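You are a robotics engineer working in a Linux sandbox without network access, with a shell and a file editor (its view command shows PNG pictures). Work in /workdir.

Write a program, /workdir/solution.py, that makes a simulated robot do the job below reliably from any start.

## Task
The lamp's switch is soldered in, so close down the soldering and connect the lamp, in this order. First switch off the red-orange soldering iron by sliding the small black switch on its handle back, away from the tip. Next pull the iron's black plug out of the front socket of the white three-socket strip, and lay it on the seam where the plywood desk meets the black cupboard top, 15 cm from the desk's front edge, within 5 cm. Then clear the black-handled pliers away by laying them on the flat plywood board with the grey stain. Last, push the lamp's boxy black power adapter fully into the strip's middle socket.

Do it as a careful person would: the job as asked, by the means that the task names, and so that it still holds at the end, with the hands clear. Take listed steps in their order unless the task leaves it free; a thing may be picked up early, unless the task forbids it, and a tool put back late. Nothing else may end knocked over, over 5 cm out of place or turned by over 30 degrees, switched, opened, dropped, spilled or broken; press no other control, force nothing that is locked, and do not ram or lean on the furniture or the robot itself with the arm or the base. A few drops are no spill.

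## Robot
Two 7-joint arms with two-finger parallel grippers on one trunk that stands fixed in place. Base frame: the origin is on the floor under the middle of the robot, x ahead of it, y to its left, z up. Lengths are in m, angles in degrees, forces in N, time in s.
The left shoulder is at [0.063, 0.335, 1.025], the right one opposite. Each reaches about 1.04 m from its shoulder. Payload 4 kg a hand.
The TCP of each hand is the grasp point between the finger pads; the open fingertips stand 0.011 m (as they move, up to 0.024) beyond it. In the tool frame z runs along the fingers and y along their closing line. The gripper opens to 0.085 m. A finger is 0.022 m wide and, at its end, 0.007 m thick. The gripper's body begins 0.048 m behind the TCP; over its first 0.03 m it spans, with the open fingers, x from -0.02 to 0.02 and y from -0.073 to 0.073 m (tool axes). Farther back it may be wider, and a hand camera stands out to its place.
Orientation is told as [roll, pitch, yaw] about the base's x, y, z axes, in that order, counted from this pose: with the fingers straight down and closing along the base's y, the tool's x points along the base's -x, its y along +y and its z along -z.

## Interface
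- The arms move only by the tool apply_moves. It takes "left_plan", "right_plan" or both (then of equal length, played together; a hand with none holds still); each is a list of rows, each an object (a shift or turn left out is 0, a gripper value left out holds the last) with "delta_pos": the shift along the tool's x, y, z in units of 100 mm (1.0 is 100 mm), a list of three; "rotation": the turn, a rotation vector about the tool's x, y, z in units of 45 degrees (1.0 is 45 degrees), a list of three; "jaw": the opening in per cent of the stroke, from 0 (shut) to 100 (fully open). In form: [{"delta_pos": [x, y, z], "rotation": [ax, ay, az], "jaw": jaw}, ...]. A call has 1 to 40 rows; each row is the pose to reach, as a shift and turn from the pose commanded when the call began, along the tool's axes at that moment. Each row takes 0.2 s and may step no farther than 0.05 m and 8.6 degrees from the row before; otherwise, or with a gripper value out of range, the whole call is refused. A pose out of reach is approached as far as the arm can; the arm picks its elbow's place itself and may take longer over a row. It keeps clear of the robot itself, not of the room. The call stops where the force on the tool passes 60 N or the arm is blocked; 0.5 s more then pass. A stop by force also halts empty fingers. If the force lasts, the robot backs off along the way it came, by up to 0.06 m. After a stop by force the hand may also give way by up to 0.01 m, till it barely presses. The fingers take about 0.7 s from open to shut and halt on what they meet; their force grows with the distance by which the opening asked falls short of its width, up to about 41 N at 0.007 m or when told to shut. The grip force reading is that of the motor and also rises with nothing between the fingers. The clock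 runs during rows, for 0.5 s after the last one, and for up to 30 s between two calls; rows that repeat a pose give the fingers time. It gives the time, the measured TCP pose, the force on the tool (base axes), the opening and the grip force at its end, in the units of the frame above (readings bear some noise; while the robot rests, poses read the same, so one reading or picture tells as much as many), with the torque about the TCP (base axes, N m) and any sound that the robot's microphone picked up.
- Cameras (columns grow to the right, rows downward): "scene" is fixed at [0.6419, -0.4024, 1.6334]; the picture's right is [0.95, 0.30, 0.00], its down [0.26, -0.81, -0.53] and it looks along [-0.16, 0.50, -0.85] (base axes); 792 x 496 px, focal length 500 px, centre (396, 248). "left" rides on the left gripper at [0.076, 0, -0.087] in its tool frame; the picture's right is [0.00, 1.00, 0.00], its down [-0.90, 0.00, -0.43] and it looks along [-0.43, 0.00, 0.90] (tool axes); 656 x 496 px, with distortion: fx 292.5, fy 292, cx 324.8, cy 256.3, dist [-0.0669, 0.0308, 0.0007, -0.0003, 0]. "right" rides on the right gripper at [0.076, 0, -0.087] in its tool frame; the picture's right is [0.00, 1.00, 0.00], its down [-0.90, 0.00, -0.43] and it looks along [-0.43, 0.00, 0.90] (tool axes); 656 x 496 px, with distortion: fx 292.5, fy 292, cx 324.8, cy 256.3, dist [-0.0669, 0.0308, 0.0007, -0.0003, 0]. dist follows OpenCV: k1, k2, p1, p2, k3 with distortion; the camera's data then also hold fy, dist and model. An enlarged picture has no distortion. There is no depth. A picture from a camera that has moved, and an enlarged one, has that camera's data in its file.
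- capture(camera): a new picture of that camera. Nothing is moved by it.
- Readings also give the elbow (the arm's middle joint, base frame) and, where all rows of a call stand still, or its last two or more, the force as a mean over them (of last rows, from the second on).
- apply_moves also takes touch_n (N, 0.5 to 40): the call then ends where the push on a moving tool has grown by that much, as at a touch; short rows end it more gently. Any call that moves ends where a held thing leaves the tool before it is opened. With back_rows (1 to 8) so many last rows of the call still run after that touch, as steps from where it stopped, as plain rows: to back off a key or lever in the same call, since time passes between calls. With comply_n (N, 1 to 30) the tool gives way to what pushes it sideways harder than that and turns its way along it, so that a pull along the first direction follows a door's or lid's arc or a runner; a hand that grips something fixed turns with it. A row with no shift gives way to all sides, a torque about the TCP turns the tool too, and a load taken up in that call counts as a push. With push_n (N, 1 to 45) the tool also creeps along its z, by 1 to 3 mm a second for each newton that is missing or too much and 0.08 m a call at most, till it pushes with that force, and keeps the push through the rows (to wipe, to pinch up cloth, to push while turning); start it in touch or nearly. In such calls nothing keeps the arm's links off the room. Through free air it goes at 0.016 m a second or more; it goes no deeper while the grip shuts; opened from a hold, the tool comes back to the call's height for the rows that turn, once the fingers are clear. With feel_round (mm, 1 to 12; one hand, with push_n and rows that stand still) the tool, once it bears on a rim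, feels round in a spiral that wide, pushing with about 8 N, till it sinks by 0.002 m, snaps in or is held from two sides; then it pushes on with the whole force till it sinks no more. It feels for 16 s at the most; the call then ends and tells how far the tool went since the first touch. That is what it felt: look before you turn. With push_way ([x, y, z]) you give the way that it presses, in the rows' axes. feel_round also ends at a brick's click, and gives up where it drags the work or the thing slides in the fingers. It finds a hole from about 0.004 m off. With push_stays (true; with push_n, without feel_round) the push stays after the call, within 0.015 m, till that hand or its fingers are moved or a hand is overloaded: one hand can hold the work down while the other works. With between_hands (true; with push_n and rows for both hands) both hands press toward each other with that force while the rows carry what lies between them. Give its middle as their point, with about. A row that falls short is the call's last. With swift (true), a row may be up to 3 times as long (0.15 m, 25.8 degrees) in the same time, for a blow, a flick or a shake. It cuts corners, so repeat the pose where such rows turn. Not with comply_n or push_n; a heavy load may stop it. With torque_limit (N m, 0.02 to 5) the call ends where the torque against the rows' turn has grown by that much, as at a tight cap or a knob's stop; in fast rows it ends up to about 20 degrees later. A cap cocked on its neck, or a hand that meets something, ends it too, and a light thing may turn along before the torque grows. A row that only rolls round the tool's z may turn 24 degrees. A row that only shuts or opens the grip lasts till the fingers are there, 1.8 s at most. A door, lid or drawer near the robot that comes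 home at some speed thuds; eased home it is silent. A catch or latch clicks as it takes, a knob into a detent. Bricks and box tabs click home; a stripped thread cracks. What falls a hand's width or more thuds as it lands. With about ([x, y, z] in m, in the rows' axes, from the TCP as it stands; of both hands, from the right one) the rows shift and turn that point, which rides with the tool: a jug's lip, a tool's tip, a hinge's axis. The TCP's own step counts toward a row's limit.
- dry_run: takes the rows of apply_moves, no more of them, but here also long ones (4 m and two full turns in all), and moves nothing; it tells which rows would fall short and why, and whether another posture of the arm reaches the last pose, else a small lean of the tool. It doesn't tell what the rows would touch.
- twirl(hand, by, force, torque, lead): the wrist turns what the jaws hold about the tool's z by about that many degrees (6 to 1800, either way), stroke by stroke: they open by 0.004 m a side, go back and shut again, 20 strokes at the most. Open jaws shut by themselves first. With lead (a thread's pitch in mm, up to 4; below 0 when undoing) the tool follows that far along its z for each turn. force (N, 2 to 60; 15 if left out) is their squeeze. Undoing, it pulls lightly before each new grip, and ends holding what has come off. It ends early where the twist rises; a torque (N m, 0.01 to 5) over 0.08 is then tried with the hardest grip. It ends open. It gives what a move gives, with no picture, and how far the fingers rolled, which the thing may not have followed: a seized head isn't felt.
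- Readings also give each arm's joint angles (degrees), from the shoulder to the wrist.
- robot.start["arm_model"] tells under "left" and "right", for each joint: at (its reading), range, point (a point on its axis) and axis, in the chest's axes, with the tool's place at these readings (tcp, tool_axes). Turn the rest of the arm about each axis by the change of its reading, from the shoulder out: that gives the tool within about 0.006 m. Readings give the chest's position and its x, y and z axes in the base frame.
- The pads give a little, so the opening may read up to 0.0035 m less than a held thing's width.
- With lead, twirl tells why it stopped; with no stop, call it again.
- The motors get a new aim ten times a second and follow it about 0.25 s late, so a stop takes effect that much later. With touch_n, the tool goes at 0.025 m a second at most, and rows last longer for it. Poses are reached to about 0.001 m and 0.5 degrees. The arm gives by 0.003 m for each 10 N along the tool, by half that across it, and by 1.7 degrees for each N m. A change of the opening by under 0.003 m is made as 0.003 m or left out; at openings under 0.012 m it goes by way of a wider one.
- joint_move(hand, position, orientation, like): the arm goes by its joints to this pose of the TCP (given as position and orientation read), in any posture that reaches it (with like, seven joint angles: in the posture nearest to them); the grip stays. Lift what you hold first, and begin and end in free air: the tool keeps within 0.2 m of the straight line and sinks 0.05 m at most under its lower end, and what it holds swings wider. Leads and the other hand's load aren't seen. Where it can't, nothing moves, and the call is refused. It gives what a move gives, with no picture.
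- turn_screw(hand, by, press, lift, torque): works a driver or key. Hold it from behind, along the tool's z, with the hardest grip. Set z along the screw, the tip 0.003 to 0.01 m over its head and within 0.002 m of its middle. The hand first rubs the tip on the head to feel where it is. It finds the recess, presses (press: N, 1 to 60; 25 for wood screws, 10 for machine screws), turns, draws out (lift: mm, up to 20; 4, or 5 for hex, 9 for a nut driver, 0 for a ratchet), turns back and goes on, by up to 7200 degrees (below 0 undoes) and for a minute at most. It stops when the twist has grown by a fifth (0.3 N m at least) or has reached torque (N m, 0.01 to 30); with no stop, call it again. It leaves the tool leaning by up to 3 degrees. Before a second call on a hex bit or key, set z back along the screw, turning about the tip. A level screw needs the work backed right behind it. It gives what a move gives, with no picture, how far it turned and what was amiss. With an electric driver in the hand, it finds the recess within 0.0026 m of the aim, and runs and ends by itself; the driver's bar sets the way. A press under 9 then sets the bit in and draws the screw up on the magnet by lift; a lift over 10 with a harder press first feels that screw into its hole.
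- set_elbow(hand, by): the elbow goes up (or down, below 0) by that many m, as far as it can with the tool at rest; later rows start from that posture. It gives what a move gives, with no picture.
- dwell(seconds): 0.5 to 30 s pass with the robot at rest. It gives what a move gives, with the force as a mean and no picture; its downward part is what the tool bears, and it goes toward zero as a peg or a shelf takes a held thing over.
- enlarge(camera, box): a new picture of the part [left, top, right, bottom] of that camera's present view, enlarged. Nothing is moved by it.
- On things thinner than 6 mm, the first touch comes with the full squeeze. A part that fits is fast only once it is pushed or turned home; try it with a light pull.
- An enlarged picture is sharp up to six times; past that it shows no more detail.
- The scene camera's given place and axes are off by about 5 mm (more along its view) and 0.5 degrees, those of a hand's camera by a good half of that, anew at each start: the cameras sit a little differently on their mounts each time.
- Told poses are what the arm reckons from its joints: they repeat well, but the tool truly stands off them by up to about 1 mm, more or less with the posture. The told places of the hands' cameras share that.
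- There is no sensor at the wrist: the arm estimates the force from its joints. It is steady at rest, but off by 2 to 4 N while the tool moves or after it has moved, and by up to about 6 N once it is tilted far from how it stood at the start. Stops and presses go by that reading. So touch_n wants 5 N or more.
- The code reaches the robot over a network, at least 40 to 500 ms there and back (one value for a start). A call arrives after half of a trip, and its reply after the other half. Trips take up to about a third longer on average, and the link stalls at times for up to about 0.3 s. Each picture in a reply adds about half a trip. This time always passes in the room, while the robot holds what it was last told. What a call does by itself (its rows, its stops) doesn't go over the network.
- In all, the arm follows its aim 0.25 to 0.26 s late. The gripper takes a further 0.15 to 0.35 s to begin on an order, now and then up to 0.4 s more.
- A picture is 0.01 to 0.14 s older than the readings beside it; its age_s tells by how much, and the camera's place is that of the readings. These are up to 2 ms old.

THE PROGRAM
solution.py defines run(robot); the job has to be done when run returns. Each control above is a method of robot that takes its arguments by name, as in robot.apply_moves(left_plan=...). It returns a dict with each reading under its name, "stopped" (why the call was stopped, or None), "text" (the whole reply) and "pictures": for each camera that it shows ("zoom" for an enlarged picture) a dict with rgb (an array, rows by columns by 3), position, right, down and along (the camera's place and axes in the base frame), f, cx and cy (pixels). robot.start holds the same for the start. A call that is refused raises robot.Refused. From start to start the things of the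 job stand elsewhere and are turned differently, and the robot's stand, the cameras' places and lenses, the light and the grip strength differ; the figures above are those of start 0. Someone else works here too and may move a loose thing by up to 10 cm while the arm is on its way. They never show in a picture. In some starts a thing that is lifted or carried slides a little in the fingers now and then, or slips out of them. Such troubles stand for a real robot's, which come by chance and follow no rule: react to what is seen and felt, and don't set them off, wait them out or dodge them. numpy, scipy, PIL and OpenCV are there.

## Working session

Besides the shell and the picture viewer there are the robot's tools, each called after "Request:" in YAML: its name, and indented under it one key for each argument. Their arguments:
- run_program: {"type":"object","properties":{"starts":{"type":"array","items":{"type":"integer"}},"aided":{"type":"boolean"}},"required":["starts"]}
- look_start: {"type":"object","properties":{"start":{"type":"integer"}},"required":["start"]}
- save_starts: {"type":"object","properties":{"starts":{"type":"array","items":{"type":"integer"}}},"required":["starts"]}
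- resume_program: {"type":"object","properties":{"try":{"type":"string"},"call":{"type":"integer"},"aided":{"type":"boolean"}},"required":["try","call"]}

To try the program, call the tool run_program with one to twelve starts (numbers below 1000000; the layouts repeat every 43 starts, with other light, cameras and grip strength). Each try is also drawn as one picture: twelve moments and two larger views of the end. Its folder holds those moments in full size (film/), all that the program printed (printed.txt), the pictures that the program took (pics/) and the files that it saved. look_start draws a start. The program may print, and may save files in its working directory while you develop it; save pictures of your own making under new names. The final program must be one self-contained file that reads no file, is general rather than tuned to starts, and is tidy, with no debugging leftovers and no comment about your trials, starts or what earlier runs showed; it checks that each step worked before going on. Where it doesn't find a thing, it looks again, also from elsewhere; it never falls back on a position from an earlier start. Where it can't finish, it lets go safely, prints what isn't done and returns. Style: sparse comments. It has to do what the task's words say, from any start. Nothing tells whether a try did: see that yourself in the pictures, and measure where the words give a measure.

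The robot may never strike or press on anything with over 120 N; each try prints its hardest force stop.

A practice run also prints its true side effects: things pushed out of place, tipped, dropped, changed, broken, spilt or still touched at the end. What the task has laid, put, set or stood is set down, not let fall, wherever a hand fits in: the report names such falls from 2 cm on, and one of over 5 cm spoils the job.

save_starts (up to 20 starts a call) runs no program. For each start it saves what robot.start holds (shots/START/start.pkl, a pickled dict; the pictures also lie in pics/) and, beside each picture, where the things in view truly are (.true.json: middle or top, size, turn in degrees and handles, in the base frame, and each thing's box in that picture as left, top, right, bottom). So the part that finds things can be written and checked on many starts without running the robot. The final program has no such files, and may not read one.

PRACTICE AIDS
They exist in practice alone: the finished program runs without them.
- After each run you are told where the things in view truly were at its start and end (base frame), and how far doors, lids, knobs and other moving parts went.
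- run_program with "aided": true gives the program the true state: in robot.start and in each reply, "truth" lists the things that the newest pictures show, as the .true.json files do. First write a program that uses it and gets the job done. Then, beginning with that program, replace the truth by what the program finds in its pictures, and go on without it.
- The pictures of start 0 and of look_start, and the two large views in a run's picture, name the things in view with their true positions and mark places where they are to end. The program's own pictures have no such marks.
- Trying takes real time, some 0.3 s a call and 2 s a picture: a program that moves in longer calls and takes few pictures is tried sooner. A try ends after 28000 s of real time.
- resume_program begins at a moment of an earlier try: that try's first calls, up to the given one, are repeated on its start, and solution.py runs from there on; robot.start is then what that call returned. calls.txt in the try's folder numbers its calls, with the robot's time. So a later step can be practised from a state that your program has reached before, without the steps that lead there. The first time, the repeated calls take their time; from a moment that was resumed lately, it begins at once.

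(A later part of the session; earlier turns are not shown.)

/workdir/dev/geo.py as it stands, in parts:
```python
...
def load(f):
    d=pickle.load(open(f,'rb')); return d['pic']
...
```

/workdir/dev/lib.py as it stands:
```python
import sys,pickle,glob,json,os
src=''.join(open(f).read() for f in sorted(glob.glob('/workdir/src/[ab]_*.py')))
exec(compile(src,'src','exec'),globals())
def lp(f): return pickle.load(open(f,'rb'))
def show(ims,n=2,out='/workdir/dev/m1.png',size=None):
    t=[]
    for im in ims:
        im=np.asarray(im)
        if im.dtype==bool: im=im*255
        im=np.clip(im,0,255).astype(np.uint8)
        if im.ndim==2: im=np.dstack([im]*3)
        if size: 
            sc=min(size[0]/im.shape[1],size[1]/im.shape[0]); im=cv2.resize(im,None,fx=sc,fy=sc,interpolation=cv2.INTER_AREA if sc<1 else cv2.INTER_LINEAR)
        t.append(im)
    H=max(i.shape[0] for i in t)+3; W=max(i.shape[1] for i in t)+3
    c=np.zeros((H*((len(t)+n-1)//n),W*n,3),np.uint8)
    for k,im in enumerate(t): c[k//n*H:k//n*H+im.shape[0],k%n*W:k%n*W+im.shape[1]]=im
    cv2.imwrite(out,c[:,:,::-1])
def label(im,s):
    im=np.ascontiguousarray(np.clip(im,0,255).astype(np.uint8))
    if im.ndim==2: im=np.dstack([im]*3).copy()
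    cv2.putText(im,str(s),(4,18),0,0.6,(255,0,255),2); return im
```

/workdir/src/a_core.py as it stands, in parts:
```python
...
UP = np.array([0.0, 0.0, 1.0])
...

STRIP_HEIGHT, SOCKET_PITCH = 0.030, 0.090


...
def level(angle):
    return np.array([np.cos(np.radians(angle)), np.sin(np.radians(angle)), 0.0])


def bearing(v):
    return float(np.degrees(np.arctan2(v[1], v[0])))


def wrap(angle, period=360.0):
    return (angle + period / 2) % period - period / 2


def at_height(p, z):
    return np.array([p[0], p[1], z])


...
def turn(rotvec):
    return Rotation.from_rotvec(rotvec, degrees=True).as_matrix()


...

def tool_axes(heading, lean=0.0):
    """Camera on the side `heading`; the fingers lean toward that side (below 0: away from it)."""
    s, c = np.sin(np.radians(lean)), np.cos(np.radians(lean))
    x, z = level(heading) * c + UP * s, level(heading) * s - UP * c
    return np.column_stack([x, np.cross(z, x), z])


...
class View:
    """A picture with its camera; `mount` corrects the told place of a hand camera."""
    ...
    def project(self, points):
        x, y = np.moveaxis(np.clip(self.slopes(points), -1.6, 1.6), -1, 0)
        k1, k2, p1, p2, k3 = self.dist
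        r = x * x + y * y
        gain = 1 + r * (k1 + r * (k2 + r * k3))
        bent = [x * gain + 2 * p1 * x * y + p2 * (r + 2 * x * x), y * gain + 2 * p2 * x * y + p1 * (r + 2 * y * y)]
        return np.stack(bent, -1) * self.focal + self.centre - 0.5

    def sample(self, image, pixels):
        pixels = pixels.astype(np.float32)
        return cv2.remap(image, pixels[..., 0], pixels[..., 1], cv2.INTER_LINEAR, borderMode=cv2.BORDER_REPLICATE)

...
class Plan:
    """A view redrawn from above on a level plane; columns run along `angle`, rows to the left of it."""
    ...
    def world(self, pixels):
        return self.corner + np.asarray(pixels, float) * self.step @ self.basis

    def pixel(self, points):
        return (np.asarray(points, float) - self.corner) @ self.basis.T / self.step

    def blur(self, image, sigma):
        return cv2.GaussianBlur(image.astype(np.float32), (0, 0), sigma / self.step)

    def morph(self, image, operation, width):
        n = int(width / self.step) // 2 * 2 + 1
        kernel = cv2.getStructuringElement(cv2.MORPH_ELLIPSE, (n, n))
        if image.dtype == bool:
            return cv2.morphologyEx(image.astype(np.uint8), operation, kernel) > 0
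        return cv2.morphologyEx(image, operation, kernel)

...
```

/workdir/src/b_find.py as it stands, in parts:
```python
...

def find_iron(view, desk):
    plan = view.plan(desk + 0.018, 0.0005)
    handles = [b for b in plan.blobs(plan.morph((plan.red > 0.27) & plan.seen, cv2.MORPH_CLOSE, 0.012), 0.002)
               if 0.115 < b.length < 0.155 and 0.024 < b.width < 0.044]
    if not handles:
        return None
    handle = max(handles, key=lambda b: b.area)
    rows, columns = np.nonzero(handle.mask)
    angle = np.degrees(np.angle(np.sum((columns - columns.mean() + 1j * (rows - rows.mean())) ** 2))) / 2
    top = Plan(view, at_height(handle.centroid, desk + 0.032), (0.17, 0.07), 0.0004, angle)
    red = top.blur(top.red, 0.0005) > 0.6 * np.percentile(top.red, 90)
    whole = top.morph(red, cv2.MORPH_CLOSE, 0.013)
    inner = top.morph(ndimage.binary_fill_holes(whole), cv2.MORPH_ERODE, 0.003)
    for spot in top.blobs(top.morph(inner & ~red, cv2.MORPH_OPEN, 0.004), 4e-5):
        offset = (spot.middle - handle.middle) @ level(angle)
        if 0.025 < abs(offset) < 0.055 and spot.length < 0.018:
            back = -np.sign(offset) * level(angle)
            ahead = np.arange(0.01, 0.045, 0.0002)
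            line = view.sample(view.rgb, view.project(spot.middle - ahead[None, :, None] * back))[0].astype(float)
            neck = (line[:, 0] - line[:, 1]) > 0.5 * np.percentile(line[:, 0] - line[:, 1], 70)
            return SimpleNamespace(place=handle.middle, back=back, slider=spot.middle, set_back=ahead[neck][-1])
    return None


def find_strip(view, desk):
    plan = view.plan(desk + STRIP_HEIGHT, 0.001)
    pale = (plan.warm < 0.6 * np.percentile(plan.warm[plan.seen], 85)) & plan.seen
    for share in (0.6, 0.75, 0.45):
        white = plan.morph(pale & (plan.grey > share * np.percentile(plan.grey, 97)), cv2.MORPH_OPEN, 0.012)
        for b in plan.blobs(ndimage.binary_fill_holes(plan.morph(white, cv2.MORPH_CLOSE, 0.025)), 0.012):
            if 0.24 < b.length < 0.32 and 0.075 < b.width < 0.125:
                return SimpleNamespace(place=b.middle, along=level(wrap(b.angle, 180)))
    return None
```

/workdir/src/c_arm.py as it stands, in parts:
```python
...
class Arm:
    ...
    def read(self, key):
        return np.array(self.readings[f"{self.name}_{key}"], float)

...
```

View /workdir/dev/m1.png

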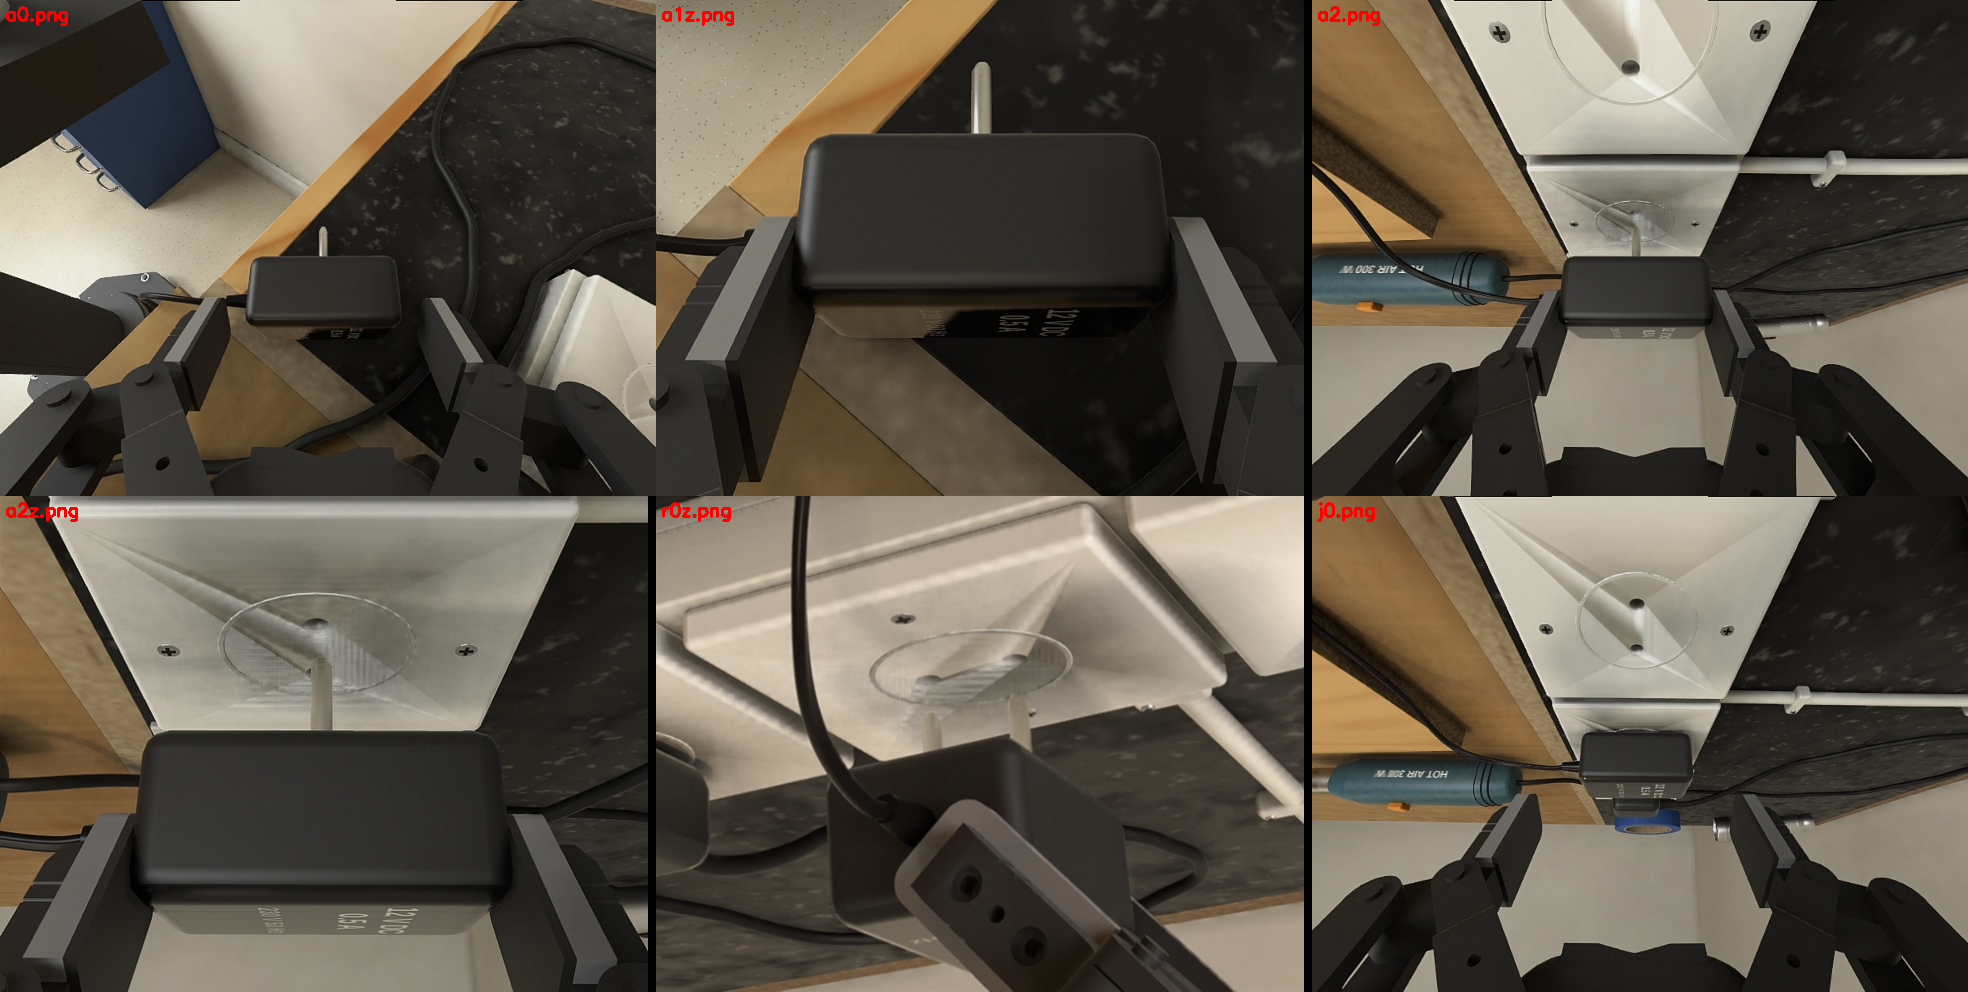

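```bash
cd /workdir && python3 - <<'E'
s=open('src/a_core.py').read()
s+='''
    def box(self, masks, length, width, slack):
        """The blob in any of the masks that comes nearest to a full rectangle of this size."""
        def misfit(b):
            return max(abs(b.length - length), abs(b.width - width)) / slack + 3 * (1 - b.area / b.length / b.width)

        blobs = [b for mask in masks for b in self.blobs(ndimage.binary_fill_holes(mask), 0.6 * length * width)]
        return sorted((b for b in blobs if misfit(b) < 1.5), key=misfit)
'''
s=s.replace('"""The blob in any of the masks that comes nearest to a full rectangle of this size."""','"""The blobs in these masks that are full rectangles of about this size, the best first."""').replace('def box(','def boxes(')
s=s.replace('''    def blur(self, image, sigma):''','''    def at(self, image, points):
        columns, rows = np.moveaxis(self.pixel(points), -1, 0)
        return ndimage.map_coordinates(image, [rows, columns], order=1, mode="nearest")

    def blur(self, image, sigma):''')
open('src/a_core.py','w').write(s)
s=open('src/b_find.py').read()
s=s[:s.index('def find_iron')]
s+='''def find_iron(view, desk):
    plan = view.plan(desk + 0.018, 0.0005)
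    handles = [b for b in plan.blobs(plan.morph((plan.red > 0.27) & plan.seen, cv2.MORPH_CLOSE, 0.012), 0.002)
               if 0.115 < b.length < 0.155 and 0.024 < b.width < 0.044]
    if not handles:
        return None
    handle = max(handles, key=lambda b: b.area)
    rows, columns = np.nonzero(handle.mask)
    angle = np.degrees(np.angle(np.sum((columns - columns.mean() + 1j * (rows - rows.mean())) ** 2))) / 2
    top = Plan(view, at_height(handle.middle, desk + SLIDER_HEIGHT - 0.002), (0.17, 0.06), 0.0004, angle)
    red = top.blur(top.red, 0.0005) > 0.62 * np.percentile(top.red, 90)
    inner = top.morph(ndimage.binary_fill_holes(top.morph(red, cv2.MORPH_CLOSE, 0.013)), cv2.MORPH_ERODE, 0.002)
    for spot in top.blobs(top.morph(inner & ~red, cv2.MORPH_OPEN, 0.005), 4e-5):
        offset = (spot.middle - handle.middle) @ level(angle)
        if 0.028 < abs(offset) < 0.052 and spot.length < 0.017:
            back = -np.sign(offset) * level(angle)
            ahead = np.arange(0.012, 0.045, 0.0002)
            lines = spot.middle - ahead[:, None, None] * back + np.outer([-0.004, 0.004], level(angle + 90))
            neck = top.at(top.rgb[..., 0], lines).mean(1)
            collar = np.argmax(neck < 0.6 * neck[:25].mean())
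            return SimpleNamespace(place=handle.middle, back=back, slider=spot.middle, set_back=ahead[collar])
    return None


def find_strip(view, desk):
    plan = view.plan(desk + STRIP_HEIGHT, 0.001)
    blue = plan.rgb[..., 2] * plan.seen
    masks = (plan.morph(plan.morph(blue > share * np.percentile(blue, 98), cv2.MORPH_OPEN, 0.011), cv2.MORPH_CLOSE, 0.03)
             for share in (0.45, 0.55, 0.65, 0.75))
    for b in plan.boxes(masks, 3 * SOCKET_PITCH, 0.092, 0.025):
        return SimpleNamespace(place=b.middle, along=level(wrap(b.angle, 180)))
    return None


def find_board(view, desk):
    plan = view.plan(desk + BOARD_SIZE[2], 0.001)
    wood = (plan.warm > 0.6 * np.percentile(plan.warm[plan.seen], 80)) & plan.seen
    light = plan.morph(plan.rgb[..., 0] * wood, cv2.MORPH_OPEN, 0.008)
    levels = np.percentile(light, 99) * np.arange(0.6, 0.96, 0.04)
    for b in plan.boxes((plan.morph(light > t, cv2.MORPH_OPEN, 0.02) for t in levels), *BOARD_SIZE[:2], 0.02):
        if np.percentile(plan.warm[b.mask], 4) < 0.9 * np.median(plan.warm[b.mask]):
            return SimpleNamespace(place=b.middle, angle=b.angle)
    return None


def pliers_half(side):
    """Points on one handle with its jaw, and points beside them; x runs from the pivot along the shut jaws."""
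    spine = np.array([[-0.036, 0.0134], [-0.097, 0.0256], [-0.120, 0.021]])
    x = np.linspace(-0.118, -0.038, 14)
    handle = np.c_[x, np.interp(-x, -spine[:, 0], spine[:, 1])]
    on = np.r_[handle + [0, 0.003], handle - [0, 0.003], [[0, 0], [0, 0], [0.012, -0.003], [0.024, -0.003]]]
    off = np.r_[handle + [0, 0.016], handle[:10] - [0, 0.016], [[-0.137, 0.017]] * 2, [[0.03, -0.016], [0, 0.019]]]
    return [np.c_[points * [1, side], np.zeros(len(points))] for points in (on, off)]


def find_pliers(view, desk):
    plan = view.plan(desk + 0.007, 0.0015)
    woody = plan.rgb[..., 0] - plan.rgb[..., 2]
    around = plan.morph(plan.blur(woody, 0.002), cv2.MORPH_CLOSE, 0.05)
    foreign = plan.blur(np.clip(1 - woody / np.maximum(around, 25), 0, 1) * plan.seen, 0.0015)
    halves = {side: pliers_half(side) for side in (1, -1)}

    def score(x, y, heading, spread):
        total = 0.0
        for side, (on, off) in halves.items():
            axes = turn(UP * (heading - side * spread / 2))
            total += np.diff([plan.at(foreign, [x, y, 0] + p @ axes.T).mean() for p in (off, on)])[0]
        return total / 2

    coarse, radius, maps = cv2.resize(foreign, None, fx=0.5, fy=0.5, interpolation=cv2.INTER_AREA), 48, {}
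    for side, points in halves.items():
        kernels = np.zeros((72, 2 * radius + 1, 2 * radius + 1), np.float32)
        for k, kernel in enumerate(kernels):
            for sign, p in zip((1, -1), points):
                columns, rows, _ = np.round(p @ turn(UP * 5 * k).T / (2 * plan.step) + radius).astype(int).T
                np.add.at(kernel, (rows, columns), sign / len(p))
        maps[side] = np.array([cv2.filter2D(coarse, -1, k, borderType=cv2.BORDER_CONSTANT) for k in kernels])
    pairs = [np.minimum(maps[1], np.roll(maps[-1], -gap, 0)) for gap in range(10)]
    gap = int(np.argmax([pair.max() for pair in pairs]))
    k, row, column = np.unravel_index(pairs[gap].argmax(), pairs[gap].shape)
    guess = np.r_[plan.world(2 * np.array([column, row]) + 0.5)[:2], 5 * k + 2.5 * gap, 5 * gap]
    best, value = climb(lambda p: score(*p), guess, [0.003, 0.003, 2, 3])
    if value < 0.5:
        return None
    pivot, heading, spread = at_height(best, desk), best[2], max(best[3], 0.0)
    return SimpleNamespace(place=pivot - 0.036 * level(heading), pivot=pivot, heading=heading, spread=spread, value=value)
'''
open('src/b_find.py','w').write(s)
s=open('src/a_core.py').read()
s=s.replace("STRIP_HEIGHT, SOCKET_PITCH = 0.030, 0.090\n","SLIDER_HEIGHT = 0.036\nSTRIP_HEIGHT, SOCKET_PITCH = 0.030, 0.090\nBOARD_SIZE = (0.22, 0.15, 0.018)\n")
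s=s.replace('''def tool_axes(heading''','''def climb(score, start, steps):
    """The nearest maximum of a score, and its value."""
    simplex = np.r_[[np.zeros(len(steps))], np.eye(len(steps))]
    best = optimize.minimize(lambda p: -score(start + p * steps), simplex[0], method="Nelder-Mead",
                             options={"initial_simplex": simplex, "xatol": 0.03, "fatol": 1e-3})
    return start + best.x * steps, -best.fun


def tool_axes(heading''')
open('src/a_core.py','w').write(s)
E
cat > dev/t1.py <<'E'
exec(open('/workdir/dev/lib.py').read())
import time
def V(f):
    d=lp(f); return View(d['pic'], None if 'scene' in f else np.zeros(6))
def tr(d):
    T={}
    for f in sorted(glob.glob(d+'/v*.pkl')):
        for t in lp(f)['state'].get('truth',[]): T[t['name']]=t
    return T
mm=lambda a: str(np.round(np.array(a)[:2]*1000).astype(int).tolist()).replace(' ','')
def one(d):
    g=lambda k: V(glob.glob(f'{d}/v{k:03d}*.pkl')[0])
    T=tr(d); c=lambda n: np.array(T[n]['centre']); res={}
    for name,ks,fmt in [
      ('iron',[0,1,2,3,4,9,10,12],lambda r:f"{mm(r.slider-c('soldering iron switch'))}{bearing(r.back):.0f}/{r.set_back*1000:.1f}"),
      ('strip',[0,1,2,3,4,15],lambda r:f"{mm(r.place-c('socket'))}{bearing(r.along):.0f}"),
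      ('board',[0,1,3,4,7,8],lambda r:f"{mm(r.place-c('plywood offcut'))}{r.angle:.0f}"),
      ('pliers',[0,1,3,4,5,6,15],lambda r:f"{mm(r.pivot-c('flat-nose pliers')-[0.0345,-0.0211,0])}{r.heading:.0f}/{r.spread:.0f}/{r.value:.2f}"),
      ('adapter',[0,1,2,3,4,13,14,15,17],lambda r:f"{mm(r.place-c('lamp power adapter')-[0.0055,-0.0071,0])}{bearing(r.axes[:,2]):.0f}")]:
        if name not in sys.argv[1:]: continue
        out=[]
        for k in ks:
            r=globals()['find_'+name](g(k),0.75)
            out.append('-' if r is None else fmt(r))
        res[name]=d[14:]+' '+' '.join(out)
    return res
if __name__=='__main__':
    from multiprocessing import Pool
    cv2.setNumThreads(1)
    t=time.time()
    R=Pool(6).map(one,sorted(glob.glob('runs/011_start*')))
    for n in R[0]:
        print(n)
        for r in R: print('  ',r[n])
    print(time.time()-t)
E
nproc; python3 dev/t1.py iron strip board pliers
```

```text
2
iron
   11 [4,2]83/27.4 [2,2]84/27.2 [3,-6]84/22.2 [0,-6]84/22.2 - [3,-1]84/23.0 [3,0]83/22.8 [3,-3]84/23.2
   13 [3,-2]83/26.0 [4,-1]84/25.8 [6,-6]84/21.4 - - [2,0]83/22.4 [2,0]83/22.4 [5,-1]84/23.0
   14 [5,0]83/25.8 [5,0]88/25.2 [4,-5]84/20.2 [1,-6]87/19.8 - [3,0]83/22.8 [3,1]83/22.8 [4,-2]84/22.8
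   15 [3,-4]84/25.8 - [-5,-2]84/19.6 - - [2,-2]84/22.2 [3,-2]84/22.4 [3,-2]83/22.8
   16 [0,4]84/27.2 - [-1,-2]84/21.8 [-3,-2]87/21.6 [-7,0]84/25.8 [1,3]84/22.8 [1,3]84/22.6 [-1,-1]84/22.6
   2 [0,2]84/25.6 - [-1,-10]84/20.4 [-2,-10]84/20.2 [34,-2]82/12.0 [-1,2]84/22.6 [0,2]84/22.6 [0,-5]84/23.0
   24 [-1,-6]84/26.8 - [1,-7]85/20.4 - [12,100]-96/12.0 [-1,-3]84/22.8 [-1,-3]84/22.6 [0,1]84/23.2
   26 [5,2]83/25.8 [5,1]87/24.8 [-4,0]84/20.2 [-4,0]84/20.2 - [4,2]84/22.4 [4,2]84/22.6 [-2,1]83/22.8
   3 [1,-1]83/26.6 [2,0]84/26.6 [5,-2]84/21.0 [4,-2]83/21.2 - [-1,1]84/22.8 [-1,0]83/22.6 [3,-1]84/22.6
   4 [2,0]84/26.8 - [0,3]83/22.0 - - [0,-2]83/23.2 [0,-2]83/23.0 [0,2]83/22.6
   6 [1,-1]84/25.6 [2,-2]88/25.4 [0,4]83/20.0 [0,4]86/19.8 - [0,-1]84/22.8 [1,0]84/22.8 [1,4]83/22.6
   7 [3,2]84/26.6 - [6,-2]83/21.0 - - [1,0]83/23.0 [2,1]83/22.8 [6,0]84/22.8
strip
   11 - - - - - -
   13 - - - - - -
   14 - - - [-1,-4]0 - -
   15 - - - [3,-6]-0 - -
   16 - - - [-5,-8]0 - -
   2 - - - - - -
   24 - - - [-1,-2]0 - [-38,-12]0
   26 - - - - [-12,-10]0 -
   3 - - - - - -
   4 - - - [-1,-5]0 - -
   6 - - - [-2,0]0 [-5,-9]0 -
   7 - - - [5,-5]-0 - -
board
   11 - [3,2]-90 [3,-5]90 [1,6]90 [2,1]90 [2,2]90
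   13 - [2,-3]-90 [7,-5]90 [0,-13]90 [2,0]90 [2,0]89
   14 - [4,0]90 [5,-4]90 [1,-1]-89 [2,1]90 [2,1]90
   15 - [2,-4]-90 [3,-3]-90 [7,-12]89 [3,-2]90 [3,-2]-90
   16 - [-1,5]90 [-2,-2]-90 [-4,-1]90 [-1,2]90 [-1,2]90
   2 - [-2,2]90 - [2,-2]90 [-1,0]-90 [-1,1]90
   24 [-19,-6]90 [-3,-6]90 [-1,0]90 [0,10]90 [0,-4]90 [0,-3]90
   26 - [4,2]-90 - [-11,-2]90 [2,2]90 [2,2]90
   3 - [0,-2]90 [5,-2]90 [-1,3]90 [0,-1]90 [0,-1]90
   4 - [2,-1]90 [-1,1]90 [-4,-6]90 [1,-2]90 [1,-2]90
   6 - [0,-2]90 [-1,4]90 [-3,-5]90 [0,-1]-90 [0,-1]90
   7 - [3,0]90 [6,-1]-90 [2,-3]90 [1,1]90 [1,1]90
pliers
   11 [7,2]368/40/0.78 [7,2]368/40/0.76 [5,-6]368/41/0.78 [8,11]368/40/0.76 [8,2]368/40/0.78 [7,2]368/40/0.79 -
   13 [5,1]368/40/0.77 [7,2]368/40/0.75 [12,-2]8/36/0.52 [5,-9]369/40/0.79 [7,3]368/39/0.77 [8,3]368/39/0.77 -
   14 [7,2]368/40/0.77 [6,3]368/41/0.77 - [10,-1]369/41/0.79 [4,1]368/41/0.80 [3,1]368/41/0.80 -
   15 [7,1]368/39/0.77 [7,0]369/40/0.71 [10,4]368/39/0.67 [12,-7]369/40/0.76 [7,1]368/39/0.78 [8,1]369/39/0.79 -
   16 [5,6]369/40/0.78 [6,6]369/40/0.75 [4,2]368/40/0.73 [0,1]369/40/0.76 [6,5]369/40/0.79 [6,6]369/39/0.80 -
   2 [3,6]368/39/0.77 [5,5]368/40/0.75 - [5,2]368/40/0.75 [5,5]369/39/0.77 [5,5]369/39/0.78 -
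   24 [4,-2]369/40/0.77 [4,-2]369/41/0.71 [5,0]368/39/0.68 [7,17]368/39/0.75 [2,-1]368/40/0.80 [0,-2]368/41/0.81 -
   26 [10,4]368/40/0.75 [8,4]368/41/0.73 - [-8,-2]369/42/0.79 [11,4]368/39/0.75 [11,4]368/39/0.75 -
   3 [5,2]368/39/0.75 [7,3]368/39/0.73 [11,1]367/40/0.77 [3,2]368/42/0.82 [7,2]368/39/0.74 [6,3]368/39/0.75 -
   4 [5,-1]368/40/0.75 [6,0]368/40/0.68 [5,9]368/40/0.68 [6,-3]369/40/0.76 [6,0]368/40/0.75 [5,0]368/41/0.75 -
   6 [5,1]368/40/0.78 [3,1]368/41/0.77 [248,439]91/0/0.52 [2,-5]368/41/0.76 [2,1]368/41/0.78 [1,1]368/41/0.79 -
   7 [7,3]368/40/0.76 [6,3]368/41/0.70 [15,3]368/39/0.71 [7,-4]369/41/0.78 [5,2]368/41/0.78 [7,3]368/40/0.78 -
29.926480531692505
```

```bash
cd /workdir && python3 - <<'E'
import pickle,numpy as np
for a in ['runs/011_start3/v015_strip_left.pkl','runs/011_start3/v016_strip_leftz.pkl','runs/003_start0/so0.pkl','runs/003_start0/so0z.pkl']:
    p=pickle.load(open(a,'rb'))['pic']; print({k:(np.round(v,4).tolist() if k not in('rgb','model') else np.shape(v)) for k,v in p.items()})
E
```

```text
{'position': [0.7945, 0.3583, 1.0744], 'right': [-0.0015, -1.0, -0.0072], 'down': [-0.9048, -0.0018, 0.4258], 'along': [-0.4258, 0.0072, -0.9048], 'f': 292.5, 'cx': 324.8, 'cy': 256.3, 'fy': 292.0, 'dist': [-0.0669, 0.0308, 0.0007, -0.0003, 0.0], 'model': (), 'age_s': 0.133, 'rgb': (496, 656, 3)}
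{'position': [0.7944, 0.3583, 1.0745], 'right': [-0.0014, -1.0, -0.0073], 'down': [-0.9049, -0.0019, 0.4256], 'along': [-0.4256, 0.0072, -0.9049], 'f': 772.7, 'cx': 328.5, 'cy': 496.0, 'age_s': 0.115, 'rgb': (502, 656, 3)}
{'position': [0.7033, 0.3798, 0.9756], 'right': [0.2238, 0.974, -0.0372], 'down': [0.8712, -0.1827, 0.4556], 'along': [0.4369, -0.1343, -0.8895], 'f': 292.5, 'cx': 324.8, 'cy': 256.3, 'fy': 292.0, 'dist': [-0.0669, 0.0308, 0.0007, -0.0003, 0.0], 'model': (), 'age_s': 0.022, 'rgb': (496, 656, 3)}
{'position': [0.7033, 0.3797, 0.9756], 'right': [0.2239, 0.9739, -0.0374], 'down': [0.8712, -0.1828, 0.4556], 'along': [0.4368, -0.1345, -0.8895], 'f': 1177.7, 'cx': 347.5, 'cy': 555.7, 'age_s': 0.049, 'rgb': (502, 656, 3)}
```

```bash
cd /workdir && python3 - <<'E'
s=open('src/b_find.py').read()
s=s.replace("""            return SimpleNamespace(place=handle.middle, back=back, slider=spot.middle, set_back=ahead[collar])
""","""            if 0.018 < ahead[collar] < 0.036:
                return SimpleNamespace(place=handle.middle, back=back, slider=spot.middle, set_back=ahead[collar])
""")
s=s.replace("0.092, 0.025)","0.095, 0.03)")
s=s.replace("x = np.linspace(-0.118, -0.038, 14)","x = np.linspace(-0.123, -0.034, 14)").replace("[[-0.137, 0.017]] * 2","[[-0.133, 0.018]] * 3").replace("if value < 0.5:","if value < 0.58:")
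s+='''

def find_seam(view, desk):
    """The place on the seam at the asked distance from the desk's front edge."""
    middle, best = view.plan(desk, 0.01).points.mean((0, 1)), None
    for angle in range(-44, 45, 2):
        plan = Plan(view, middle, (0.6, 0.8), 0.003, angle)
        wood = (plan.warm > 0.72 * np.percentile(plan.warm[plan.seen], 85)) & plan.seen
        black = (plan.grey < 0.5 * np.median(plan.grey[wood])) & ~wood & plan.seen
        wide_wood, wide_black = (plan.morph(plan.morph(m, cv2.MORPH_CLOSE, 0.015), cv2.MORPH_OPEN, 0.009)
                                 for m in (wood, black))
        for side in (1, -1):
            lengths = (np.roll(wide_wood, 4 * side, 0) & np.roll(wide_black, -4 * side, 0)).sum(1) * plan.step
            lengths = ndimage.gaussian_filter1d(lengths, 1.5)
            if best is None or lengths.max() > best[0]:
                best = lengths.max(), plan, wood, int(lengths.argmax()), side
    length, plan, wood, row, side = best
    beside = np.clip(row - side * np.arange(8, 60), 0, len(wood) - 1)
    front = int(np.argmax(ndimage.uniform_filter1d(wood[beside].mean(0), 5) > 0.4))
    if length < 0.08 or front < 4 or plan.seen[beside, front - 4].mean() < 0.8:
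        return None
    return SimpleNamespace(place=plan.world([front, row]) + SEAM_DISTANCE * plan.basis[0], along=plan.basis[0])


def dark_boxes(plan, length, width, slack):
    """Matt black things, on wood or on the still darker cupboard top."""
    smooth = ndimage.median_filter(plan.grey, int(0.005 / plan.step) // 2 * 2 + 1)
    neutral = (plan.blur(plan.warm, 0.002) < 0.2) & plan.seen
    masks = (plan.morph(neutral & (smooth > t) & (smooth < 2 * t), cv2.MORPH_OPEN, 0.016)
             for t in np.geomspace(16, 70, 12))
    return plan.boxes(masks, length, width, slack)


def pin_gleam(view, centre, axes):
    """How much brighter than its sides the upper pin of an adapter in this pose is."""
    blue = view.rgb[..., 2].astype(np.float32)
    across, along = np.meshgrid(np.arange(-12, 12.5, 0.5) / 1000, np.linspace(0.020, 0.030, 6))
    local = np.stack([np.full_like(across, PIN_SPACING / 2), across, along], -1)
    profile = np.log(view.sample(blue, view.project(centre + local @ axes.T)).mean(0) + 20)
    return profile[14:35].max() - max(np.median(profile[:12]), np.median(profile[-12:]))


def find_adapter(view, desk):
    plan = view.plan(desk + ADAPTER_SIZE[0] - 0.003, 0.0006)
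    for b in dark_boxes(plan, ADAPTER_SIZE[1], ADAPTER_SIZE[2], 0.012):
        centre = at_height(b.middle, desk + ADAPTER_SIZE[0] / 2)
        axes = max((tool_axes(b.angle + side, 90) for side in (90, -90)), key=lambda a: pin_gleam(view, centre, a))
        if pin_gleam(view, centre, axes) > 0.3:
            return SimpleNamespace(place=centre, axes=axes)
    return None
'''
open('src/b_find.py','w').write(s)
s=open('src/a_core.py').read()
s=s.replace("BOARD_SIZE = (0.22, 0.15, 0.018)\n","""BOARD_SIZE = (0.22, 0.15, 0.018)
SEAM_DISTANCE = 0.15
ADAPTER_SIZE = np.array([0.040, 0.062, 0.030])  # along the row of pins, across it, along the pins
PIN_SPACING, PIN_LENGTH = 0.019, 0.018
""")
open('src/a_core.py','w').write(s)
s=open('dev/t1.py').read()
s=s.replace("      ('adapter',","      ('seam',[2,3,4,13,17],lambda r:f\"{mm(r.place-c('socket')+[0.745,0.36,0])}{bearing(r.along):.0f}\"),\n      ('adapter',").replace('Pool(6)','Pool(2)')
open('dev/t1.py','w').write(s)
E
python3 dev/t1.py seam adapter pliers
```

```text
pliers
   11 [6,2]368/40/0.77 [5,2]368/40/0.75 [4,-6]368/42/0.78 [8,11]368/40/0.76 [5,2]368/41/0.77 [5,2]368/41/0.79 -
   13 [4,1]368/40/0.76 [5,2]368/40/0.74 - [3,-9]369/40/0.78 [5,3]368/40/0.76 [5,3]368/40/0.77 -
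   14 [6,2]368/40/0.76 [6,3]368/41/0.76 - [9,-2]369/41/0.78 [5,1]368/41/0.79 [5,2]368/41/0.80 -
   15 [6,1]369/40/0.76 [9,0]368/40/0.69 [10,5]369/39/0.64 [12,-7]368/40/0.75 [6,1]369/39/0.78 [6,1]369/39/0.79 -
   16 [4,6]369/40/0.77 [5,6]369/40/0.74 [2,2]368/40/0.72 [-3,0]369/41/0.75 [4,5]369/40/0.78 [4,5]369/40/0.79 -
   2 [2,6]369/40/0.76 [4,5]368/40/0.74 - [5,2]368/40/0.74 [3,5]369/40/0.77 [3,4]369/40/0.78 -
   24 [3,-2]369/40/0.76 [3,-2]369/41/0.68 [4,0]368/40/0.65 [6,17]368/40/0.73 [2,-1]369/40/0.79 [1,-1]369/40/0.81 -
   26 [8,4]368/40/0.74 [7,4]368/41/0.72 - [-8,-2]369/42/0.78 [8,4]368/40/0.74 [8,4]369/40/0.75 -
   3 [4,2]368/40/0.74 [5,2]368/40/0.72 [10,1]368/41/0.77 [2,2]368/42/0.81 [5,2]369/40/0.73 [4,3]368/40/0.74 -
   4 [2,-1]368/41/0.74 [5,1]369/40/0.65 [5,9]368/40/0.66 [5,-3]369/40/0.75 [2,-1]368/41/0.75 [2,-1]368/42/0.75 -
   6 [4,1]368/40/0.77 [3,1]368/41/0.76 - [0,-5]368/41/0.75 [3,1]368/41/0.78 [3,1]368/40/0.79 -
   7 [6,3]368/40/0.75 [5,3]368/42/0.68 [13,3]368/40/0.69 [5,-4]369/41/0.78 [5,2]368/41/0.77 [4,2]368/41/0.78 -
seam
   11 [604,-228]0 [600,-228]-2 [588,-182]-14 - -
   13 [602,-179]-2 [621,621]-2 [609,-256]6 - -
   14 [618,671]0 - - - -
   15 [602,659]14 - [578,-278]-14 - -
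   16 [600,-227]0 - [595,289]0 - -
   2 [610,668]-2 [610,667]-2 [622,461]-2 - [598,285]0
   24 [577,595]28 - - - -
   26 [593,-129]-2 [592,-130]-2 - - -
   3 [608,-227]0 [603,-227]-2 [596,294]0 - -
   4 [597,-229]-2 - [521,-278]-32 - -
   6 [597,-128]-2 - [593,-300]-4 - -
   7 [622,623]-2 - [567,-262]-14 - -
adapter
   11 - - [3,-1]129 [3,0]135 - [4,-2]128 [3,-2]126 - [4,-1]129
   13 - [5,-1]129 [2,-2]130 [3,-2]131 [2,-13]128 [3,-3]128 [5,0]126 - [6,0]129
   14 - [2,0]129 [2,-3]126 [0,-5]129 [-1,2]-51 [4,0]128 [1,-2]130 - [5,1]129
   15 - - [-8,-3]133 - [10,-15]131 [5,-1]127 [3,-2]127 - [4,-1]129
   16 - - [-5,-4]127 [-1,0]130 [-5,3]129 [1,0]127 [-4,-2]129 - [0,0]128
   2 [-2,4]128 [-5,0]131 [-1,-3]128 [-3,-7]127 [1,-1]128 [1,-3]127 [1,-2]127 - [1,-2]129
   24 - - [-2,-2]126 - [-1,10]129 [0,2]127 [1,4]127 - [1,4]129
   26 [7,7]129 [4,2]129 [-4,-1]124 [-4,-1]128 [-13,4]127 [-2,1]126 [-5,-1]128 - [-1,1]128
   3 - - [5,0]128 [6,-1]127 - [5,1]126 [1,-2]130 - [4,1]128
   4 - - [-3,-1]135 - [-1,-10]135 [2,2]127 [0,2]126 - [2,2]129
   6 - [1,-1]130 [2,5]127 [-1,2]132 [-6,-1]132 [2,4]127 [1,5]128 - [2,4]128
   7 - - [8,0]127 - [1,2]-45 [7,0]127 [4,-2]127 - [7,1]130
45.810387134552
```

```bash
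cd /workdir && python3 - <<'E'
s=open('src/b_find.py').read()
a=s.index("        for side in (1, -1):\n            lengths"); b=s.index("    length, plan, wood, row, side = best")
s=s[:a]+'''        for side, pairs in ((1, wide_wood[:-8] & wide_black[8:]), (-1, wide_black[:-8] & wide_wood[8:])):
            lengths = ndimage.gaussian_filter1d(pairs.sum(1) * plan.step, 1.5)
            if best is None or lengths.max() > best[0]:
                best = lengths.max(), plan, wood, int(lengths.argmax()) + 4, side
'''+s[b:]
open('src/b_find.py','w').write(s)
E
python3 dev/t1.py seam; cat > dev/v1.py <<'E'
exec(open('/workdir/dev/t1.py').read().split("if __name__")[0])
ims=[]
for s,k in [(11,2),(13,2),(7,2),(16,2),(6,2),(4,2)]:
    v=V(glob.glob(f'runs/011_start{s}/v{k:03d}*.pkl')[0]); middle=v.plan(0.75,0.01).points.mean((0,1))
    plan = Plan(v, middle, (0.6, 0.8), 0.003, 0)
    wood = (plan.warm > 0.72 * np.percentile(plan.warm[plan.seen], 85)) & plan.seen
    black = (plan.grey < 0.5 * np.median(plan.grey[wood])) & ~wood & plan.seen
    ims+= [plan.rgb*plan.seen[...,None], np.dstack([wood,black,black])]
show(ims,6,size=(300,400))
E
python3 dev/v1.py
```

```text
seam
   11 [567,-192]-20 [575,-194]-14 [588,-182]-14 - -
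   13 [585,-196]-12 [604,287]0 [602,275]0 - -
   14 [603,287]0 - [598,291]0 - -
   15 [596,288]0 - [612,276]0 - -
   16 [622,-222]34 - [595,289]0 - -
   2 [599,282]0 [599,284]0 [571,-184]-14 - [598,285]0
   24 [600,287]0 - [600,300]0 - -
   26 [598,288]0 [597,290]0 [588,289]0 - -
   3 [543,-172]-28 [601,285]2 [596,294]0 - -
   4 [574,-180]-14 - [597,283]0 - -
   6 [602,292]0 - [594,286]0 - -
   7 [608,288]0 - [597,288]0 - -
13.623996257781982
```

View /workdir/dev/m1.png

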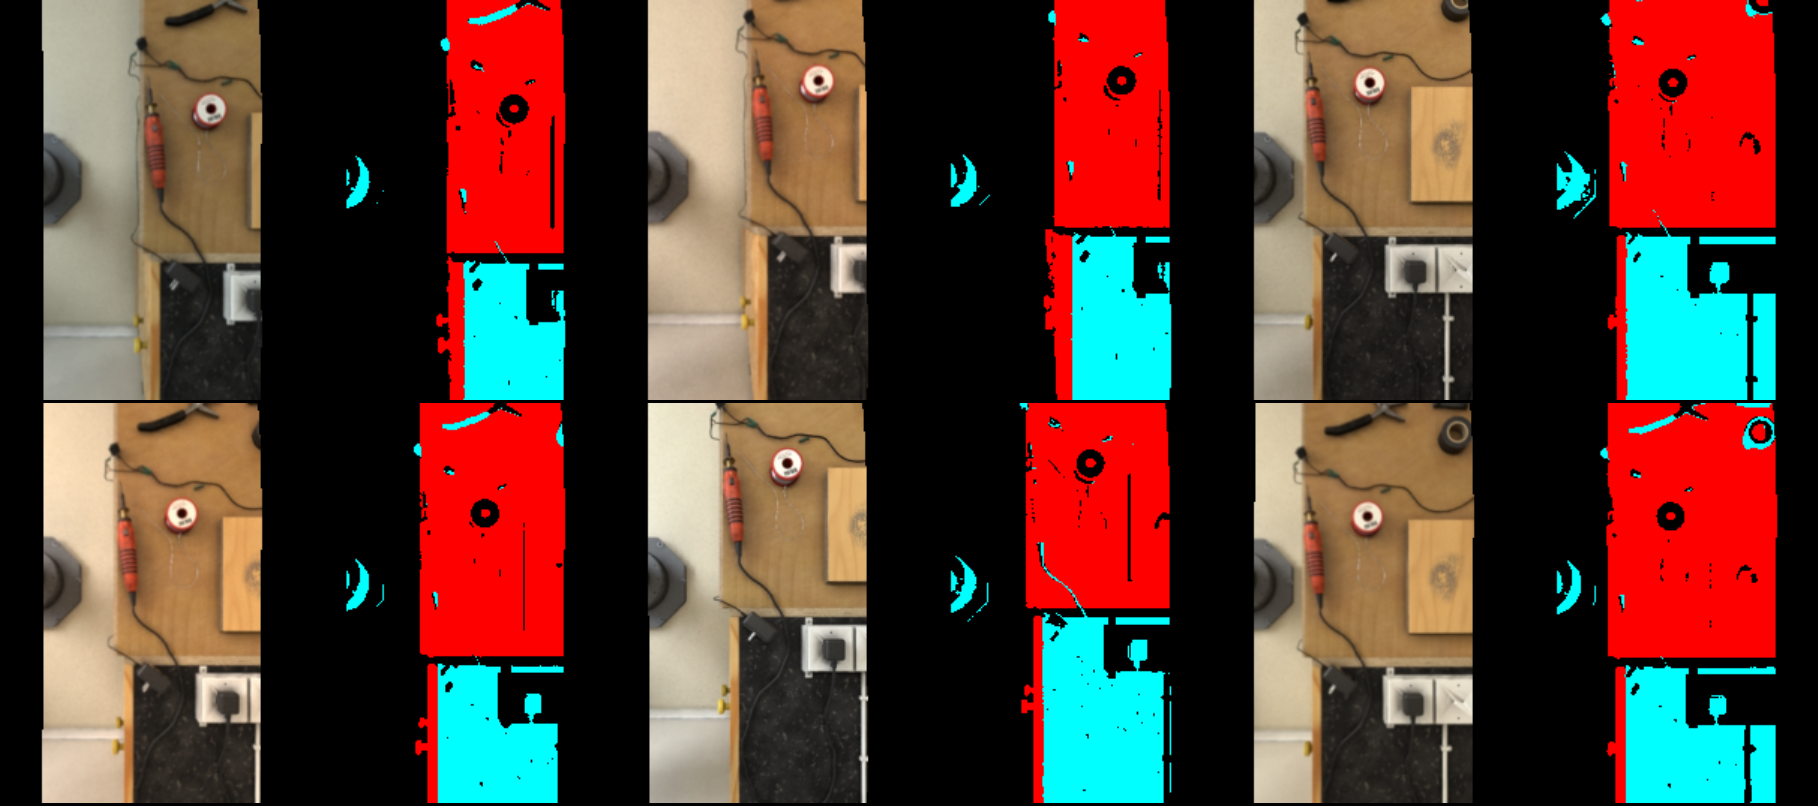

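```bash
cd /workdir && python3 - <<'E'
s=open('src/b_find.py').read()
a=s.index("def find_seam"); b=s.index("def dark_boxes")
s=s[:a]+'''def find_seam(view, desk):
    """The place on the seam at the asked distance from the desk's front edge."""
    plan = view.plan(desk, 0.002)
    wood = (plan.warm > 0.72 * np.percentile(plan.warm[plan.seen], 85)) & plan.seen
    black = (plan.grey < 0.5 * np.median(plan.grey[wood])) & ~wood & plan.seen
    wood = plan.morph(plan.morph(wood, cv2.MORPH_CLOSE, 0.012), cv2.MORPH_OPEN, 0.05)
    areas = [plan.blobs(mask, 0.015) for mask in (wood, plan.morph(black, cv2.MORPH_CLOSE, 0.012))]
    if not all(areas):
        return None
    wood, black = (max(blobs, key=lambda b: b.area).mask for blobs in areas)
    to_wood, to_black = (ndimage.distance_transform_edt(~mask) * plan.step for mask in (wood, black))
    border = plan.points[(to_wood + to_black < 0.028) & (abs(to_wood - to_black) < 0.003)]
    if len(border) < 40:
        return None
    line = cv2.fitLine(border[:, :2].astype(np.float32), cv2.DIST_HUBER, 0.002, 1e-4, 1e-3).ravel()
    along, point = level(wrap(bearing(line), 180)), at_height(line[2:], desk)
    inside = plan.points[wood] - point
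    inside = inside[abs(np.cross(inside, along)[:, 2]) < 0.15]
    corner = point + along * np.percentile(inside @ along, 1)
    if np.ptp(border @ along) < 0.12 or not plan.at(plan.seen, [corner - 0.025 * along])[0]:
        return None
    return SimpleNamespace(place=corner + SEAM_DISTANCE * along, along=along)


'''+s[b:]
open('src/b_find.py','w').write(s)
s=open('src/a_core.py').read()
s=s.replace('ndimage.map_coordinates(image, [rows, columns], order=1, mode="nearest")','ndimage.map_coordinates(image, [rows, columns], order=1, output=float)')
open('src/a_core.py','w').write(s)
E
python3 dev/t1.py seam
```

```text
seam
   11 [606,285]1 [608,287]0 [448,145]54 [475,159]53 -
   13 [607,288]1 [608,288]1 [609,274]-0 [476,158]53 -
   14 [446,119]54 - [607,287]-0 [475,160]53 -
   15 - - [619,275]-0 [474,162]52 -
   16 [602,288]0 - [601,289]-0 [469,160]53 -
   2 [581,281]10 [464,168]47 [608,286]-1 [469,152]54 -
   24 [603,287]1 - [611,299]0 [469,160]53 -
   26 [599,287]1 [603,283]-2 [593,287]-0 - -
   3 [585,282]11 [615,278]-4 [457,29]69 [476,164]53 -
   4 [604,291]0 - [605,280]1 - -
   6 [448,139]52 - [599,285]0 [470,165]53 -
   7 [614,281]-2 - [621,273]-10 [475,160]53 -
1.2244586944580078
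```

```bash
cd /workdir && python3 - <<'E'
s=open('src/b_find.py').read()
a=s.index("    line = cv2.fitLine"); b=s.index("    inside = plan.points[wood] - point")
s=s[:a]+'''    point = np.median(border, 0)
    along = level(min(np.arange(-60, 60, 0.5), key=lambda a: np.abs((border - point) @ level(a + 90)).sum()))
'''+s[b:]
open('src/b_find.py','w').write(s)
E
python3 dev/t1.py seam
```

```text
seam
   11 [606,285]0 [608,287]0 [426,143]60 [468,159]56 -
   13 [608,287]0 [609,287]0 [607,273]0 [469,162]54 -
   14 [425,82]60 - [607,289]0 [467,157]56 -
   15 - - [619,275]0 [467,161]54 -
   16 [602,287]0 - [602,291]-0 - -
   2 [598,279]0 [434,117]55 [608,286]-2 - -
   24 [602,287]2 - [611,299]0 - -
   26 [600,287]0 [600,287]0 [593,287]0 - -
   3 [613,275]-5 [614,279]-3 [428,112]60 [470,167]53 -
   4 [605,291]0 - [605,281]0 - -
   6 [422,88]60 - [599,285]0 - -
   7 [610,285]0 - [613,280]-4 [467,156]56 -
1.1618740558624268
```

```bash
cd /workdir && cat > dev/v1.py <<'E'
exec(open('/workdir/dev/t1.py').read().split("if __name__")[0])
ims=[]
for s,k in [(14,2),(6,2),(3,2),(11,13),(3,4),(2,3)]:
    view=V(glob.glob(f'runs/011_start{s}/v{k:03d}*.pkl')[0]); desk=0.75
    plan = view.plan(desk, 0.002)
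    wood = (plan.warm > 0.72 * np.percentile(plan.warm[plan.seen], 85)) & plan.seen
    black = (plan.grey < 0.5 * np.median(plan.grey[wood])) & ~wood & plan.seen
    wood = plan.morph(plan.morph(wood, cv2.MORPH_CLOSE, 0.012), cv2.MORPH_OPEN, 0.05)
    areas = [plan.blobs(mask, 0.015) for mask in (wood, plan.morph(black, cv2.MORPH_CLOSE, 0.012))]
    wood, black = (max(blobs, key=lambda b: b.area).mask for blobs in areas)
    to_wood, to_black = (ndimage.distance_transform_edt(~mask) * plan.step for mask in (wood, black))
    bd=(to_wood + to_black < 0.028) & (abs(to_wood - to_black) < 0.003)
    ims+= [plan.rgb*plan.seen[...,None], np.dstack([wood,bd,black])]
show(ims,12,size=(160,400))
E
python3 dev/v1.py
```

```text
(no output)
```

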